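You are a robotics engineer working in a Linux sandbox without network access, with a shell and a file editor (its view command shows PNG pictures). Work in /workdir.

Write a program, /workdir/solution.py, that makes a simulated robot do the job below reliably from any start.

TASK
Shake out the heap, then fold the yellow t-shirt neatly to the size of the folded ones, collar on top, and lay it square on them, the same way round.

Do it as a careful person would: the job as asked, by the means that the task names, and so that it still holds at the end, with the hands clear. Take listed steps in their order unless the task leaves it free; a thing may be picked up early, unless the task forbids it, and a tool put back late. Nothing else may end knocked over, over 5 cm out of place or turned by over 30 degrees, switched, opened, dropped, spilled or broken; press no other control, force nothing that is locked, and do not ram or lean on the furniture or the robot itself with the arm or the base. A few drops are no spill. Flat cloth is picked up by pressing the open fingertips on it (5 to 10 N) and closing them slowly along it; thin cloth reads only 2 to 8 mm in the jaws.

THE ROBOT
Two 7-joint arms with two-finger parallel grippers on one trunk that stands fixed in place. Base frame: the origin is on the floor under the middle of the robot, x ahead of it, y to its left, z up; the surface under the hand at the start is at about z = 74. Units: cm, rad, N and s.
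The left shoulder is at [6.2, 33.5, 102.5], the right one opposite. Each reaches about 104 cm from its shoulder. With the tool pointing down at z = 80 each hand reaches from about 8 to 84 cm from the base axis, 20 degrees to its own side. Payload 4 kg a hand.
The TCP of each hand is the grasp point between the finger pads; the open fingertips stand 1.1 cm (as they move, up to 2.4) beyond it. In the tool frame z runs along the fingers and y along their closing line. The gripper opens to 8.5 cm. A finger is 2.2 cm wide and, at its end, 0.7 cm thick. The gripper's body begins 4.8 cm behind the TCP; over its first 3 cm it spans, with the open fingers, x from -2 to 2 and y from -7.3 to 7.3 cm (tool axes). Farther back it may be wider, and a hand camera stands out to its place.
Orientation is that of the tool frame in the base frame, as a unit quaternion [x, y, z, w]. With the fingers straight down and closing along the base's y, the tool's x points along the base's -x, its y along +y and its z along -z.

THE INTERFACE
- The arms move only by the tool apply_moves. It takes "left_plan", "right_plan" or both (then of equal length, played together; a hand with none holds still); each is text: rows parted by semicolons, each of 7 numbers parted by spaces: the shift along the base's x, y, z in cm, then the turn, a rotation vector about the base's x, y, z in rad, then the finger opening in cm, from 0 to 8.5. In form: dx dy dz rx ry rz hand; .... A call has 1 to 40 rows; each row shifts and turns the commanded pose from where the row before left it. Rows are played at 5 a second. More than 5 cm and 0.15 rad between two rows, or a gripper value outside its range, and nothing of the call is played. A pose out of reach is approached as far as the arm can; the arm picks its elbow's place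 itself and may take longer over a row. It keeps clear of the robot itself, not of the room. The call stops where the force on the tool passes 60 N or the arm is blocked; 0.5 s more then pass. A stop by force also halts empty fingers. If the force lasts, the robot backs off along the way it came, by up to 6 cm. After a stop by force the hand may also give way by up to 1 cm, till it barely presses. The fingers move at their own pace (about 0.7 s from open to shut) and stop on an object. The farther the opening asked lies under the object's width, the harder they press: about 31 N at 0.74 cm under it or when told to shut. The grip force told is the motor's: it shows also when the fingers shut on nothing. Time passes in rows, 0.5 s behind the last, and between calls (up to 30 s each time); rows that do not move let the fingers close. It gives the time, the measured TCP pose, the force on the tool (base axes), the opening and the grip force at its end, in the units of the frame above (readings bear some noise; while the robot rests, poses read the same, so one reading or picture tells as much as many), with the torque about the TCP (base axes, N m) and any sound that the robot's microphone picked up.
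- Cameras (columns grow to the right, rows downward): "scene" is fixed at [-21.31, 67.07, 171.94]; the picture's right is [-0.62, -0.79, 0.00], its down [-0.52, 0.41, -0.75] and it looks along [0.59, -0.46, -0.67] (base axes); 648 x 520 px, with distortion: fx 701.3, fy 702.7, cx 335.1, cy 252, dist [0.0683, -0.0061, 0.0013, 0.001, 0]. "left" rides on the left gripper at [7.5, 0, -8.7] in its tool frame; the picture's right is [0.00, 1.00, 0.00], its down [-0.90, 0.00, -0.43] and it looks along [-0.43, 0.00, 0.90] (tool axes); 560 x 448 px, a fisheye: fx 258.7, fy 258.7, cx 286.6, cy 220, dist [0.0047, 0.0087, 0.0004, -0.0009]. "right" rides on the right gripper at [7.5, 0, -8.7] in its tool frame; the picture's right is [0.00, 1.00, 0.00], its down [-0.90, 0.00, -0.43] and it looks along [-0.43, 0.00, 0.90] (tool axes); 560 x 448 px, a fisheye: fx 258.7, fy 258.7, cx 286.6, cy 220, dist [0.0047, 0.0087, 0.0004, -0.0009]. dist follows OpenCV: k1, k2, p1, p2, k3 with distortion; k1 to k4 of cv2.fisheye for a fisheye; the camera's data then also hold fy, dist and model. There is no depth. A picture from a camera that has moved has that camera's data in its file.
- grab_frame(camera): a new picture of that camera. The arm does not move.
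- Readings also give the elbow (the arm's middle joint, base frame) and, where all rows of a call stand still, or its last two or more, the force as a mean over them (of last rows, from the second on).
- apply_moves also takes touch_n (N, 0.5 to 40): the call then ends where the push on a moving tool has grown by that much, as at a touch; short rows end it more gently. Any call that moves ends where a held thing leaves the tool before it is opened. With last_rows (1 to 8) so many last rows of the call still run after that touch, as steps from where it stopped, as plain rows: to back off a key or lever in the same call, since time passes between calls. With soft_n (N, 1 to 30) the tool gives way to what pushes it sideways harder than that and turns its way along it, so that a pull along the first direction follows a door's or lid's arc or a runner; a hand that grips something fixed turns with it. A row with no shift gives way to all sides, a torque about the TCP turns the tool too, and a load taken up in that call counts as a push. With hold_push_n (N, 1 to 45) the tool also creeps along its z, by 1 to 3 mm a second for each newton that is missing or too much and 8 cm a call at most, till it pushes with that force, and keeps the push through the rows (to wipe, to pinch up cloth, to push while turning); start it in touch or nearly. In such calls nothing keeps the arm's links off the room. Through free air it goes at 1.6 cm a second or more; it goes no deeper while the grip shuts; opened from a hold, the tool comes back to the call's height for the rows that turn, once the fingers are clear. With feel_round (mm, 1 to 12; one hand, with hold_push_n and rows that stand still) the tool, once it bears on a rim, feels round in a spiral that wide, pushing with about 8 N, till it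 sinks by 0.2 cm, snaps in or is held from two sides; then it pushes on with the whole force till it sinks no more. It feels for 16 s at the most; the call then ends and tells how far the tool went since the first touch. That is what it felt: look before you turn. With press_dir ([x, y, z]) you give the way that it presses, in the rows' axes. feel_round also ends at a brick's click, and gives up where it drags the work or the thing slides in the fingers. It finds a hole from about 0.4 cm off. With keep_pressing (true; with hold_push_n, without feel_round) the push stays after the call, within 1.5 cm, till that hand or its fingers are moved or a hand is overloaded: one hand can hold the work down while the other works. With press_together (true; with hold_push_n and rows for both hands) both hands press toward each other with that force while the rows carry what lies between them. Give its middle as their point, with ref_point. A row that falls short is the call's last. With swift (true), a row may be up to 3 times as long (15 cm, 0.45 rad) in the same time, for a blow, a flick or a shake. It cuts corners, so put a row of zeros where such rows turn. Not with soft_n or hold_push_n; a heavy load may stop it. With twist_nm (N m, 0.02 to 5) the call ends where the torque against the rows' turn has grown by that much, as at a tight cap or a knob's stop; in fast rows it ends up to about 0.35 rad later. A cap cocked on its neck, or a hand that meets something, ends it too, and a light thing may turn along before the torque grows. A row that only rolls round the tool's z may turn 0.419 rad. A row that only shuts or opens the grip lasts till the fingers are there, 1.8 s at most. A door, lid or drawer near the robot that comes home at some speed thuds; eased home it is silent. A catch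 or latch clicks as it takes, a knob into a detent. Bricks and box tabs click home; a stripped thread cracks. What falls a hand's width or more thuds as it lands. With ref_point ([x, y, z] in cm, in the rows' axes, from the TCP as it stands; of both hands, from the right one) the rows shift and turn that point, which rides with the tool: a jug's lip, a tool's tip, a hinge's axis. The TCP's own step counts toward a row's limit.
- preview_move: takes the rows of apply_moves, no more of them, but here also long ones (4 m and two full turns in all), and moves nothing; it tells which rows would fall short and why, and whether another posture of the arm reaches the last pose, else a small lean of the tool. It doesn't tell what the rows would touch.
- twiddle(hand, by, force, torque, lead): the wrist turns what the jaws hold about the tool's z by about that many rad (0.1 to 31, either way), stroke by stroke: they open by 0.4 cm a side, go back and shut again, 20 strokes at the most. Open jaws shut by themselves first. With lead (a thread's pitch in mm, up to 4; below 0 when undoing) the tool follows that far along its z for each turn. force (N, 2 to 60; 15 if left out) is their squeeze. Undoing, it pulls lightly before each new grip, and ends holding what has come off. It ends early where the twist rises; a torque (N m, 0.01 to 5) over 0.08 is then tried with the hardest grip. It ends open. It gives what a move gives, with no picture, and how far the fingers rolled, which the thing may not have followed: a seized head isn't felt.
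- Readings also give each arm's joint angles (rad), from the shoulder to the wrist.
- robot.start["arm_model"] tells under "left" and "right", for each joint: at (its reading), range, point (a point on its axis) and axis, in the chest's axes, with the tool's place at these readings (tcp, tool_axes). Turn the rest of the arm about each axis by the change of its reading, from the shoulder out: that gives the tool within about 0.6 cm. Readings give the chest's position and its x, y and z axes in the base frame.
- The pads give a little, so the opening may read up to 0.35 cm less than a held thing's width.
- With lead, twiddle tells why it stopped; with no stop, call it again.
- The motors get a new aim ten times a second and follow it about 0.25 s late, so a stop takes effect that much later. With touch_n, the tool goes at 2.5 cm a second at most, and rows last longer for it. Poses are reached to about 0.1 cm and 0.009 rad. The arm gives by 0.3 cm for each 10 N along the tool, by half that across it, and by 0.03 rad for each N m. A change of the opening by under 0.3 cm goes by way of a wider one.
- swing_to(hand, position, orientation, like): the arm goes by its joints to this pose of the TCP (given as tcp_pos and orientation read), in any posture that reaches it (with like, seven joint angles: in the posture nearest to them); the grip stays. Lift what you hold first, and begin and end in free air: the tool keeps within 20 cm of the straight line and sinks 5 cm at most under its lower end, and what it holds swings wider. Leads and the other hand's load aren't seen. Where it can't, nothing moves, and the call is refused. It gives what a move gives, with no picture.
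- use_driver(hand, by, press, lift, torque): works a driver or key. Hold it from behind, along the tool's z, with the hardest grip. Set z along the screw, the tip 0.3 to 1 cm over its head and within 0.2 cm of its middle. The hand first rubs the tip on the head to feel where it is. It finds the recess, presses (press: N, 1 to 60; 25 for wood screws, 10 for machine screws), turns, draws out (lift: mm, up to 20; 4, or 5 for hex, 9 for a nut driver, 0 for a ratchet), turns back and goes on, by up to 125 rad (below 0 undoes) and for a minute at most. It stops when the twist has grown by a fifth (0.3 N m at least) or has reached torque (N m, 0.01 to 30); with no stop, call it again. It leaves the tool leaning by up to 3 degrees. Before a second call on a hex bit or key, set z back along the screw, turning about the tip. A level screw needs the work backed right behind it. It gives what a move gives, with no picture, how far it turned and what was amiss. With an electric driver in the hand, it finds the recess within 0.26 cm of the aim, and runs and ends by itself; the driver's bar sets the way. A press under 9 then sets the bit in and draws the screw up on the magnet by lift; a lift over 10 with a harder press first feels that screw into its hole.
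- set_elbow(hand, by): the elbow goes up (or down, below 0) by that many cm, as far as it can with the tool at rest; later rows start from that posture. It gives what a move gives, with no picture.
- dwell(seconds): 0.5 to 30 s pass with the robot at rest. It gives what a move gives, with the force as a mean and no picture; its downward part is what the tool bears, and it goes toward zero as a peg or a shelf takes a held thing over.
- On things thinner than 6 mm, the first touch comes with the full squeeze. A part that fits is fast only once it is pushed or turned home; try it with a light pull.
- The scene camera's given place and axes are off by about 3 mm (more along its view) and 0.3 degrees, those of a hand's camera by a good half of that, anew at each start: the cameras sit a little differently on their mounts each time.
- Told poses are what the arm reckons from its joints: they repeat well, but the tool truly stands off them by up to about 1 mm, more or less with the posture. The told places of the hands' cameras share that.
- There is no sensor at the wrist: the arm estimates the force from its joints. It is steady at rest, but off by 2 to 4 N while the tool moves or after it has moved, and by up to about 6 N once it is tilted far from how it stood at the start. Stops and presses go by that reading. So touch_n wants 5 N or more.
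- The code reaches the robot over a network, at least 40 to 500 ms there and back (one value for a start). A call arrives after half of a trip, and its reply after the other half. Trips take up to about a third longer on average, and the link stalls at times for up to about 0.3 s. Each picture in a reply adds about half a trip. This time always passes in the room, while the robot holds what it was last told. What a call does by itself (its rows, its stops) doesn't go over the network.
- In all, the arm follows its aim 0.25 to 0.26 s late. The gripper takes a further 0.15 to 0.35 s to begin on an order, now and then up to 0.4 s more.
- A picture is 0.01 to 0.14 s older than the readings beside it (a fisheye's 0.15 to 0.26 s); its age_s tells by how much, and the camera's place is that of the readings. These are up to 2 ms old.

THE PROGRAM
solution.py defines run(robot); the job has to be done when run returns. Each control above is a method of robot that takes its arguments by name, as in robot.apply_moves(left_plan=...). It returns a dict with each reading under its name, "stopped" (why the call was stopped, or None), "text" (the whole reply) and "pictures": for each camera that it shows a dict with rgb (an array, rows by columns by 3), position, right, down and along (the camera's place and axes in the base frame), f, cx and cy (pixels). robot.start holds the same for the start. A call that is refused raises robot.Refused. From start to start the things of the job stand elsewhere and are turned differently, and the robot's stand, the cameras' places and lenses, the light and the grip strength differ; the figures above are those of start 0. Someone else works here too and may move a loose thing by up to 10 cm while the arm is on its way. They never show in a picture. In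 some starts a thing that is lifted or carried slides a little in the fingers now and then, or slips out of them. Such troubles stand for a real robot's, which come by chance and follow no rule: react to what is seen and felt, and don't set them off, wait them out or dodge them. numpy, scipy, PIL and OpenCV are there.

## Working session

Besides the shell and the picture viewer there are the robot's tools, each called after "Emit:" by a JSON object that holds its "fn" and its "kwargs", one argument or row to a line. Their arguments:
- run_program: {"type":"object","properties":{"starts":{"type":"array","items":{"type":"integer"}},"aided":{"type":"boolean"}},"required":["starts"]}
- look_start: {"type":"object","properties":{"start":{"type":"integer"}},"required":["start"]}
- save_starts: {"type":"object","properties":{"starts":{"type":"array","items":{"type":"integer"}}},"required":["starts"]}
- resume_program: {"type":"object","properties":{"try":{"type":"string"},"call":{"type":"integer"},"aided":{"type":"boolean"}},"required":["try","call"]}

Start 0 reads:
t: 0.0
left_tcp_pos: [46.98, 41.13, 103.45]
left_orientation: [0.0, 1.0, 0.0, 0.0]
left_force: [0.0, 0.0, 0.0]
left_moment: [0.0, 0.0, 0.0]
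left_opening: 8.52
left_finger_force: 0.0
left_joint angles: [0.354, 0.321, 0.757, 1.587, -0.227, 1.323, -2.709]
left_elbow: [19.09, 28.9, 142.31]
right_tcp_pos: [37.6, -0.58, 104.66]
right_orientation: [-0.001, 1.0, 0.0, 0.0]
right_force: [0.0, 0.0, 0.0]
right_moment: [0.0, 0.0, 0.0]
right_opening: 8.52
right_finger_force: 0.1
right_joint angles: [0.747, 0.353, -0.07, 1.422, 0.024, 1.367, 2.325]
right_elbow: [16.99, -23.5, 142.01]
chest position: [0.01, 0.0, 102.49]
chest axes: [[1.0, 0.0004, 0.0], [-0.0004, 1.0, 0.0], [0.0, 0.0, 1.0]]
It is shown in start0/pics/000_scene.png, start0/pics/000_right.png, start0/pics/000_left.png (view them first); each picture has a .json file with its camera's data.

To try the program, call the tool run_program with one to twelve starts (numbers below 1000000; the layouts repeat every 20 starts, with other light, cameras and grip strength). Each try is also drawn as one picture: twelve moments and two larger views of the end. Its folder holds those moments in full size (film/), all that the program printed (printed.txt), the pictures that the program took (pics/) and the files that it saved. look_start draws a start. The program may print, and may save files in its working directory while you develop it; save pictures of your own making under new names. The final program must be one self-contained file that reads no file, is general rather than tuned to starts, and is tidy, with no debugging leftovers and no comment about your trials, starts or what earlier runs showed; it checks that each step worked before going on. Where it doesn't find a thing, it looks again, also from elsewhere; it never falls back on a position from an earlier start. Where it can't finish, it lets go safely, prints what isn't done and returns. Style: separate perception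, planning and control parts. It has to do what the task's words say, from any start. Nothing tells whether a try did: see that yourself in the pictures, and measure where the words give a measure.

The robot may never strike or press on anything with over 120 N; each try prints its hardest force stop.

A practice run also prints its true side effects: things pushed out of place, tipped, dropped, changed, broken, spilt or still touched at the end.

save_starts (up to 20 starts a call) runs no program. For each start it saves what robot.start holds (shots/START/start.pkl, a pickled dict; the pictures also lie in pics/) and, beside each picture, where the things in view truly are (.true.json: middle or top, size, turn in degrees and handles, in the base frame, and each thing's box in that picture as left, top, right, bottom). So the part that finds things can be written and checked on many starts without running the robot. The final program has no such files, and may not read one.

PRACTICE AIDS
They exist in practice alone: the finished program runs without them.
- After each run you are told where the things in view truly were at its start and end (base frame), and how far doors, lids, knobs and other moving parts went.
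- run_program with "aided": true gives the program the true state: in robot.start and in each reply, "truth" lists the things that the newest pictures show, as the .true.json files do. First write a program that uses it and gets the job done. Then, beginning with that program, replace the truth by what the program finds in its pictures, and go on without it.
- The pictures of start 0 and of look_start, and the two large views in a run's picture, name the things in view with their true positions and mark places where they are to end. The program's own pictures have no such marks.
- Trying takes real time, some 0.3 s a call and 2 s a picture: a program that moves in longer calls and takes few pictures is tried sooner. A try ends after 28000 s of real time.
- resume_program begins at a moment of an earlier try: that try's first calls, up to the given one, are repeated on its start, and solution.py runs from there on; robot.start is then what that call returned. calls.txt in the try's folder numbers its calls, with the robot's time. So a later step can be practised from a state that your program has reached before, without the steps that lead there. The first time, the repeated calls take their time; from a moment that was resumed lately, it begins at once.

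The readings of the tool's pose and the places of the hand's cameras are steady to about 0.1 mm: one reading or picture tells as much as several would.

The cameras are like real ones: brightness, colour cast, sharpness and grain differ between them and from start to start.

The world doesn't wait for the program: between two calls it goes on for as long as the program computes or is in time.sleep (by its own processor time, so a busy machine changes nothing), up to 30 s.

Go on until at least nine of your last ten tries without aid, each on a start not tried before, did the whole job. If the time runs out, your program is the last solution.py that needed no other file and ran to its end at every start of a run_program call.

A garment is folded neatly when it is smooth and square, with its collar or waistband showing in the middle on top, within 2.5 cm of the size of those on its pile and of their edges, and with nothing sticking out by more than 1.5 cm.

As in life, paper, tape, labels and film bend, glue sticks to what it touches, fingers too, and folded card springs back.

```bash
cd /workdir; ls -laR . | head -50; cat start0/pics/*.json; nproc; free -g; python3 -V; pip list 2>/dev/null
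```

```text
.:
total 16
drwxr-xr-x  4 agent agent 4096 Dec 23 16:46 .
drwxr-xr-x 22 root  root  4096 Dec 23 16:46 ..
drwxr-xr-x  2 agent agent 4096 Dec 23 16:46 pics
drwxr-xr-x  3 agent agent 4096 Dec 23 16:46 start0

./pics:
total 8
drwxr-xr-x 2 agent agent 4096 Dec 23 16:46 .
drwxr-xr-x 4 agent agent 4096 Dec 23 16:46 ..

./start0:
total 12
drwxr-xr-x 3 agent agent 4096 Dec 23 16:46 .
drwxr-xr-x 4 agent agent 4096 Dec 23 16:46 ..
drwxr-xr-x 2 agent agent 4096 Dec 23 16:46 pics

./start0/pics:
total 1232
drwxr-xr-x 2 agent agent   4096 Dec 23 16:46 .
drwxr-xr-x 3 agent agent   4096 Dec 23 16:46 ..
-rw-r--r-- 1 agent agent    267 Jan  1  1970 000_left.json
-rw-r--r-- 1 agent agent 337843 Jan  1  1970 000_left.png
-rw-r--r-- 1 agent agent    269 Jan  1  1970 000_right.json
-rw-r--r-- 1 agent agent 360888 Jan  1  1970 000_right.png
-rw-r--r-- 1 agent agent    275 Jan  1  1970 000_scene.json
-rw-r--r-- 1 agent agent 532686 Jan  1  1970 000_scene.png
{"position": [39.37, 41.12, 112.26], "right": [-0.0009, 1.0, 0.0009], "down": [0.903, 0.0004, 0.4297], "along": [0.4297, 0.0012, -0.903], "f": 258.7, "cx": 286.6, "cy": 220.0, "fy": 258.7, "dist": [0.0047, 0.0087, 0.0004, -0.0009], "model": "fisheye", "age_s": 0.154}{"position": [30.08, -0.64, 113.29], "right": [-0.0012, 1.0, 0.0015], "down": [0.9027, 0.0004, 0.4302], "along": [0.4302, 0.0019, -0.9027], "f": 258.7, "cx": 286.6, "cy": 220.0, "fy": 258.7, "dist": [0.0047, 0.0087, 0.0004, -0.0009], "model": "fisheye", "age_s": 0.204}{"position": [-21.31, 67.07, 171.94], "right": [-0.6153, -0.7883, 0.0], "down": [-0.5247, 0.4096, -0.7462], "along": [0.5882, -0.4592, -0.6657], "f": 701.3, "cx": 335.1, "cy": 252.0, "fy": 702.7, "dist": [0.0683, -0.0061, 0.0013, 0.001, 0], "model": "radial", "age_s": 0.025}2
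               total        used        free      shared  buff/cache   available
Mem:               3           0           3           0           0           3
Swap:              0           0           0
Python 3.13.15
```

View /workdir/start0/pics/000_scene.png

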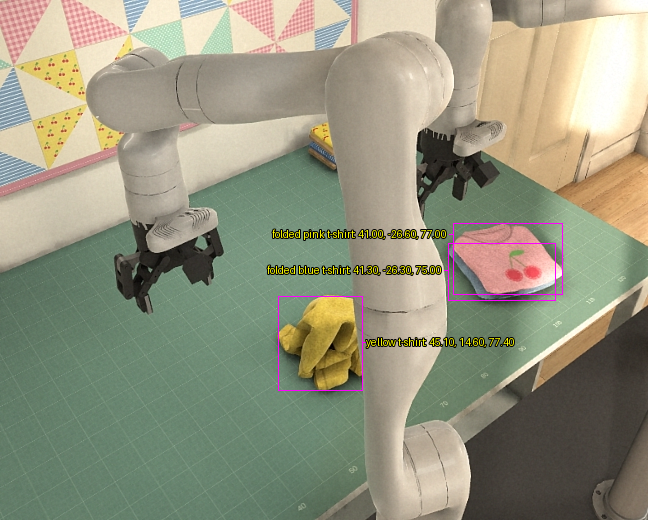

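View /workdir/start0/pics/000_right.png

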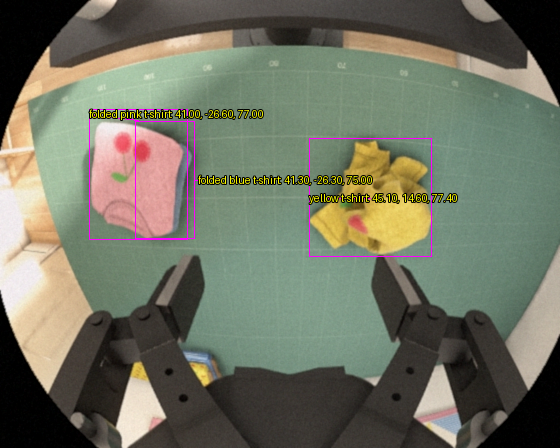

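View /workdir/start0/pics/000_left.png

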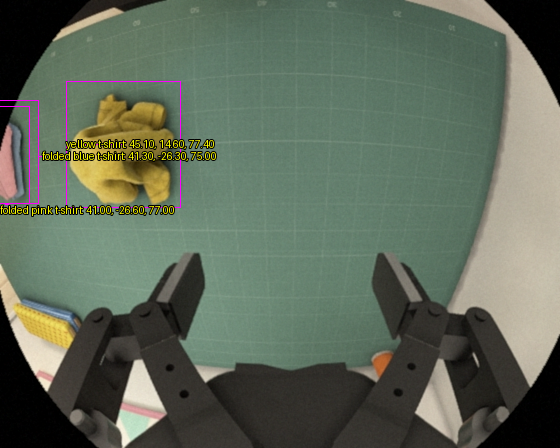

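Emit:
{"fn": "save_starts", "kwargs": {
  "starts": [0,1,2,3,4,5,6,7,8,9,10,11,12,13,14,15,16,17,18,19]
}}

```text
shots/0: start.pkl, pics/000_scene.true.json, pics/000_right.true.json, pics/000_left.true.json
shots/1: start.pkl, pics/000_scene.true.json, pics/000_right.true.json, pics/000_left.true.json
shots/2: start.pkl, pics/000_scene.true.json, pics/000_right.true.json, pics/000_left.true.json
shots/3: start.pkl, pics/000_scene.true.json, pics/000_right.true.json, pics/000_left.true.json
shots/4: start.pkl, pics/000_scene.true.json, pics/000_right.true.json, pics/000_left.true.json
shots/5: start.pkl, pics/000_scene.true.json, pics/000_right.true.json, pics/000_left.true.json
shots/6: start.pkl, pics/000_scene.true.json, pics/000_right.true.json, pics/000_left.true.json
shots/7: start.pkl, pics/000_scene.true.json, pics/000_right.true.json, pics/000_left.true.json
shots/8: start.pkl, pics/000_scene.true.json, pics/000_right.true.json, pics/000_left.true.json
shots/9: start.pkl, pics/000_scene.true.json, pics/000_right.true.json, pics/000_left.true.json
shots/10: start.pkl, pics/000_scene.true.json, pics/000_right.true.json, pics/000_left.true.json
shots/11: start.pkl, pics/000_scene.true.json, pics/000_right.true.json, pics/000_left.true.json
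shots/12: start.pkl, pics/000_scene.true.json, pics/000_right.true.json, pics/000_left.true.json
shots/13: start.pkl, pics/000_scene.true.json, pics/000_right.true.json, pics/000_left.true.json
shots/14: start.pkl, pics/000_scene.true.json, pics/000_right.true.json, pics/000_left.true.json
shots/15: start.pkl, pics/000_scene.true.json, pics/000_right.true.json, pics/000_left.true.json
shots/16: start.pkl, pics/000_scene.true.json, pics/000_right.true.json, pics/000_left.true.json
shots/17: start.pkl, pics/000_scene.true.json, pics/000_right.true.json, pics/000_left.true.json
shots/18: start.pkl, pics/000_scene.true.json, pics/000_right.true.json, pics/000_left.true.json
shots/19: start.pkl, pics/000_scene.true.json, pics/000_right.true.json, pics/000_left.true.json
```

```bash
cd /workdir; python3 -c "
import numpy, scipy, PIL, cv2
print(numpy.__version__, scipy.__version__, PIL.__version__, cv2.__version__)
"; python3 -c "help('modules')" 2>/dev/null | tail -80; which gcc g++ cc clang tcc; lscpu | head -40; df -h /workdir /tmp
```

```text
2.3.5 1.16.1 12.3.0 4.12.0
__future__          _string             fileinput           resource
__hello__           _strptime           fnmatch             rlcompleter
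__phello__          _struct             fractions           robot_link
_abc                _suggestions        fsspec              runpy
_aix_support        _symtable           ftplib              sched
_android_support    _sysconfig          functools           scipy
_apple_support      _sysconfigdata__linux_x86_64-linux-gnu gc                  secrets
_ast                _testbuffer         genericpath         select
_asyncio            _testcapi           getopt              selectors
_bisect             _testclinic         getpass             shelve
_blake2             _testclinic_limited gettext             shlex
_bz2                _testexternalinspection glfw                shutil
_codecs             _testimportmultiple glob                signal
_codecs_cn          _testinternalcapi   graphlib            site
_codecs_hk          _testlimitedcapi    grp                 smtplib
_codecs_iso2022     _testmultiphase     gzip                socket
_codecs_jp          _testsinglephase    hashlib             socketserver
_codecs_kr          _thread             heapq               sqlite3
_codecs_tw          _threading_local    hmac                sre_compile
_collections        _tokenize           html                sre_constants
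_collections_abc    _tracemalloc        http                sre_parse
_colorize           _typing             idlelib             ssl
_compat_pickle      _uuid               imaplib             stat
_compression        _warnings           importlib           statistics
_contextvars        _weakref            importlib_resources string
_csv                _weakrefset         inspect             stringprep
_ctypes             _xxtestfuzz         io                  struct
_ctypes_test        _zoneinfo           ipaddress           subprocess
_curses             abc                 itertools           symtable
_curses_panel       absl                json                sys
_datetime           antigravity         keyword             sysconfig
_dbm                argparse            linecache           syslog
_decimal            array               locale              tabnanny
_elementtree        ast                 logging             tarfile
_functools          asyncio             lzma                tempfile
_gdbm               atexit              mailbox             termios
_hashlib            base64              marshal             test
_heapq              bdb                 math                textwrap
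_imp                binascii            mimetypes           this
_interpchannels     bisect              mmap                threading
_interpqueues       builtins            modulefinder        time
_interpreters       bz2                 mujoco              timeit
_io                 cProfile            multiprocessing     tkinter
_ios_support        calendar            netrc               token
_json               cmath               ntpath              tokenize
_locale             cmd                 nturl2path          tomllib
_lsprof             code                numbers             trace
_lzma               codecs              numpy               traceback
_markupbase         codeop              opcode              tracemalloc
_md5                collections         operator            tty
_multibytecodec     colorsys            optparse            turtle
_multiprocessing    compileall          os                  turtledemo
_opcode             concurrent          pathlib             types
_opcode_metadata    configparser        pdb                 typing
_operator           contextlib          pickle              typing_extensions
_osx_support        contextvars         pickletools         unicodedata
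_pickle             copy                pkgutil             unittest
_posixshmem         copyreg             platform            urllib
_posixsubprocess    csv                 plistlib            uuid
_py_abc             ctypes              poplib              venv
_pydatetime         curses              posix               warnings
_pydecimal          cv2                 posixpath           wave
_pyio               dataclasses         pprint              weakref
_pylong             datetime            profile             webbrowser
_pyrepl             dbm                 pstats              wsgiref
_queue              decimal             pty                 xml
_random             difflib             pwd                 xmlrpc
_sha1               dis                 py_compile          xxlimited
_sha2               doctest             pyclbr              xxlimited_35
_sha3               email               pydoc               xxsubtype
_signal             encodings           pydoc_data          zipapp
_sitebuiltins       ensurepip           pyexpat             zipfile
_socket             enum                queue               zipimport
_sqlite3            errno               quopri              zipp
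_sre                etils               random              zlib
_ssl                faulthandler        re                  zoneinfo

Enter any module name to get more help.  Or, type "modules spam" to search
for modules whose name or summary contain the string "spam".

Filesystem      Size  Used Avail Use% Mounted on
/dev/vda        252G  1.4G   80G   2% /
/dev/vda        252G  1.4G   80G   2% /which: no gcc in (/usr/local/sbin:/usr/local/bin:/usr/sbin:/usr/bin:/sbin:/bin)
which: no g++ in (/usr/local/sbin:/usr/local/bin:/usr/sbin:/usr/bin:/sbin:/bin)
which: no cc in (/usr/local/sbin:/usr/local/bin:/usr/sbin:/usr/bin:/sbin:/bin)
which: no clang in (/usr/local/sbin:/usr/local/bin:/usr/sbin:/usr/bin:/sbin:/bin)
which: no tcc in (/usr/local/sbin:/usr/local/bin:/usr/sbin:/usr/bin:/sbin:/bin)
bash: lscpu: command not found
```

```bash
cd /workdir; ls shots/0 shots/0/pics; cat shots/0/pics/*.true.json; echo; python3 -c "
import pickle
d=pickle.load(open('shots/0/start.pkl','rb'))
for k,v in d.items():
    if k=='pictures':
        for c,p in v.items(): print(c,{a:(b.shape if a=='rgb' else b) for a,b in p.items()})
    else: print(k,repr(v))
"
python3 - <<'E'
import cv2, numpy as np
for cam in ['scene','right','left']:
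    ims=[cv2.resize(cv2.imread(f'/workdir/shots/{i}/pics/000_{cam}.png'),(400,320),interpolation=cv2.INTER_AREA) for i in range(20)]
    for i,im in enumerate(ims): cv2.putText(im,str(i),(5,25),0,0.8,(0,0,255),2)
    cv2.imwrite(f'/tmp/m_{cam}.png',np.vstack([np.hstack(ims[r*5:r*5+5]) for r in range(4)]))
E
```

```text
shots/0:
pics
start.pkl

shots/0/pics:
000_left.json
000_left.png
000_left.true.json
000_right.json
000_right.png
000_right.true.json
000_scene.json
000_scene.png
000_scene.true.json
{"time_s": 0.0, "things": [{"name": "yellow t-shirt", "centre": [45.1, 14.6, 77.4], "corners": [[35.7, 10.0, 74.3], [48.7, 3.2, 74.8], [53.7, 21.0, 74.9], [39.0, 22.8, 75.4]], "top_z": 85.7, "own_corners": [[54.8, 17.8, 74.3], [45.6, 18.1, 74.1], [38.3, 21.8, 74.4], [48.6, 5.1, 74.1]], "lies_open": 0.23, "neck": [35.7, 10.6, 75.1], "box": [66, 81, 180, 207]}, {"name": "folded pink t-shirt", "centre": [41.0, -26.6, 77.0], "size": [18.0, 19.9, 2.0], "yaw": -110.0, "tilt": 0, "foot_top_z": [76.0, 78.1], "box": [-12, 106, 29, 203]}, {"name": "folded blue t-shirt", "centre": [41.3, -26.3, 75.0], "size": [18.0, 19.9, 2.0], "yaw": -113.0, "tilt": 0, "foot_top_z": [73.7, 76.2], "box": [-12, 100, 38, 203]}]}{"time_s": 0.0, "things": [{"name": "yellow t-shirt", "centre": [45.1, 14.6, 77.4], "corners": [[35.7, 10.0, 74.3], [48.7, 3.2, 74.8], [53.7, 21.0, 74.9], [39.0, 22.8, 75.4]], "top_z": 85.7, "own_corners": [[54.8, 17.8, 74.3], [45.6, 18.1, 74.1], [38.3, 21.8, 74.4], [48.6, 5.1, 74.1]], "lies_open": 0.23, "neck": [35.7, 10.6, 75.1], "box": [309, 138, 431, 256]}, {"name": "folded pink t-shirt", "centre": [41.0, -26.6, 77.0], "size": [18.0, 19.9, 2.0], "yaw": -110.0, "tilt": 0, "foot_top_z": [76.0, 78.1], "box": [89, 109, 187, 239]}, {"name": "folded blue t-shirt", "centre": [41.3, -26.3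, 75.0], "size": [18.0, 19.9, 2.0], "yaw": -113.0, "tilt": 0, "foot_top_z": [73.7, 76.2], "box": [135, 121, 194, 238]}]}{"time_s": 0.0, "things": [{"name": "yellow t-shirt", "centre": [45.1, 14.6, 77.4], "corners": [[35.7, 10.0, 74.3], [48.7, 3.2, 74.8], [53.7, 21.0, 74.9], [39.0, 22.8, 75.4]], "top_z": 85.7, "own_corners": [[54.8, 17.8, 74.3], [45.6, 18.1, 74.1], [38.3, 21.8, 74.4], [48.6, 5.1, 74.1]], "lies_open": 0.23, "neck": [35.7, 10.6, 75.1], "box": [278, 296, 362, 390]}, {"name": "folded pink t-shirt", "centre": [41.0, -26.6, 77.0], "size": [18.0, 19.9, 2.0], "yaw": -110.0, "tilt": 0, "foot_top_z": [76.0, 78.1], "box": [453, 223, 562, 294]}, {"name": "folded blue t-shirt", "centre": [41.3, -26.3, 75.0], "size": [18.0, 19.9, 2.0], "yaw": -113.0, "tilt": 0, "foot_top_z": [73.7, 76.2], "box": [448, 243, 555, 300]}]}
stopped None
text 't: 0.0\nleft_tcp_pos: [46.98, 41.13, 103.45]\nleft_orientation: [0.0, 1.0, 0.0, 0.0]\nleft_force: [0.0, 0.0, 0.0]\nleft_moment: [0.0, 0.0, 0.0]\nleft_opening: 8.52\nleft_finger_force: 0.0\nleft_joint angles: [0.354, 0.321, 0.757, 1.587, -0.227, 1.323, -2.709]\nleft_elbow: [19.09, 28.9, 142.31]\nright_tcp_pos: [37.6, -0.58, 104.66]\nright_orientation: [-0.001, 1.0, 0.0, 0.0]\nright_force: [0.0, 0.0, 0.0]\nright_moment: [0.0, 0.0, 0.0]\nright_opening: 8.52\nright_finger_force: 0.1\nright_joint angles: [0.747, 0.353, -0.07, 1.422, 0.024, 1.367, 2.325]\nright_elbow: [16.99, -23.5, 142.01]\nchest position: [0.01, 0.0, 102.49]\nchest axes: [[1.0, 0.0004, 0.0], [-0.0004, 1.0, 0.0], [0.0, 0.0, 1.0]]'
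t 0.0
left_tcp_pos [46.98, 41.13, 103.45]
left_orientation [0.0, 1.0, 0.0, 0.0]
left_force [0.0, 0.0, 0.0]
left_moment [0.0, 0.0, 0.0]
left_opening 8.52
left_finger_force 0.0
left_joint angles [0.354, 0.321, 0.757, 1.587, -0.227, 1.323, -2.709]
left_elbow [19.09, 28.9, 142.31]
right_tcp_pos [37.6, -0.58, 104.66]
right_orientation [-0.001, 1.0, 0.0, 0.0]
right_force [0.0, 0.0, 0.0]
right_moment [0.0, 0.0, 0.0]
right_opening 8.52
right_finger_force 0.1
right_joint angles [0.747, 0.353, -0.07, 1.422, 0.024, 1.367, 2.325]
right_elbow [16.99, -23.5, 142.01]
chest position [0.01, 0.0, 102.49]
chest axes [[1.0, 0.0004, 0.0], [-0.0004, 1.0, 0.0], [0.0, 0.0, 1.0]]
scene {'position': array([-21.31,  67.07, 171.94]), 'right': array([-0.6153, -0.7883,  0.    ]), 'down': array([-0.5247,  0.4096, -0.7462]), 'along': array([ 0.5882, -0.4592, -0.6657]), 'f': 701.3, 'cx': 335.1, 'cy': 252.0, 'fy': 702.7, 'dist': array([ 0.0683, -0.0061,  0.0013,  0.001 ,  0.    ]), 'model': 'radial', 'age_s': 0.025, 'rgb': (520, 648, 3)}
right {'position': array([ 30.08,  -0.64, 113.29]), 'right': array([-0.0012,  1.    ,  0.0015]), 'down': array([9.027e-01, 4.000e-04, 4.302e-01]), 'along': array([ 0.4302,  0.0019, -0.9027]), 'f': 258.7, 'cx': 286.6, 'cy': 220.0, 'fy': 258.7, 'dist': array([ 0.0047,  0.0087,  0.0004, -0.0009]), 'model': 'fisheye', 'age_s': 0.204, 'rgb': (448, 560, 3)}
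left {'position': array([ 39.37,  41.12, 112.26]), 'right': array([-9.e-04,  1.e+00,  9.e-04]), 'down': array([9.030e-01, 4.000e-04, 4.297e-01]), 'along': array([ 0.4297,  0.0012, -0.903 ]), 'f': 258.7, 'cx': 286.6, 'cy': 220.0, 'fy': 258.7, 'dist': array([ 0.0047,  0.0087,  0.0004, -0.0009]), 'model': 'fisheye', 'age_s': 0.154, 'rgb': (448, 560, 3)}
arm_model {'left': {'at': [0.3536, 0.32184, 0.7573, 1.5872, -0.22602, 1.32331, -2.70823], 'range': [[-3.05433, 3.05433], [-2.19911, 2.19911], [-3.05433, 3.05433], [0.03491, 2.53073], [-3.05433, 3.05433], [-2.04204, 2.04204], [-3.05433, 3.05433]], 'point': [[6.0, 33.0, -12.84], [6.19, 33.5, 0.0], [12.65, 31.8, 19.96], [19.12, 28.91, 39.78], [37.69, 36.83, 34.52], [47.01, 41.13, 31.92], [47.01, 41.11, 15.18]], 'axis': [[0.0, 0.0, -1.0], [0.3464, 0.9381, 0.0], [0.2968, -0.1096, 0.9486], [-0.3596, 0.9074, 0.2173], [0.8797, 0.4074, -0.2454], [-0.4202, 0.9074, 0.0001], [-0.0005, -0.0001, -1.0]], 'slides': [False, False, False, False, False, False, False], 'tcp': [47.01, 41.11, 0.97], 'tool_axes': [[-1.0, -0.0004, 0.0005], [-0.0004, 1.0, -0.0001], [-0.0005, -0.0001, -1.0]]}, 'right': {'at': [0.74665, 0.35325, -0.06964, 1.42244, 0.02443, 1.36624, 2.3253], 'range': [[-3.05433, 3.05433], [-2.19911, 2.19911], [-3.05433, 3.05433], [0.03491, 2.53073], [-3.05433, 3.05433], [-2.04204, 2.04204], [-3.05433, 3.05433]], 'point': [[6.0, -33.0, -12.84], [6.37, -33.39, 0.0], [12.14, -28.92, 19.74], [17.02, -23.54, 39.49], [30.53, -8.22, 35.28], [37.61, -0.64, 33.14], [37.6, -0.62, 16.39]], 'axis': [[0.0, 0.0, 1.0], [-0.6792, 0.7339, 0.0], [-0.2539, -0.235, -0.9382], [-0.7255, 0.6878, 0.0241], [-0.6702, -0.714, 0.2027], [-0.7291, 0.6844, 0.0002], [-0.0002, -0.0005, 1.0]], 'slides': [False, False, False, False, False, False, False], 'tcp': [37.61,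 -0.61, 2.19], 'tool_axes': [[-1.0, -0.0006, -0.0002], [-0.0006, 1.0, 0.0005], [0.0002, 0.0005, -1.0]]}}
```

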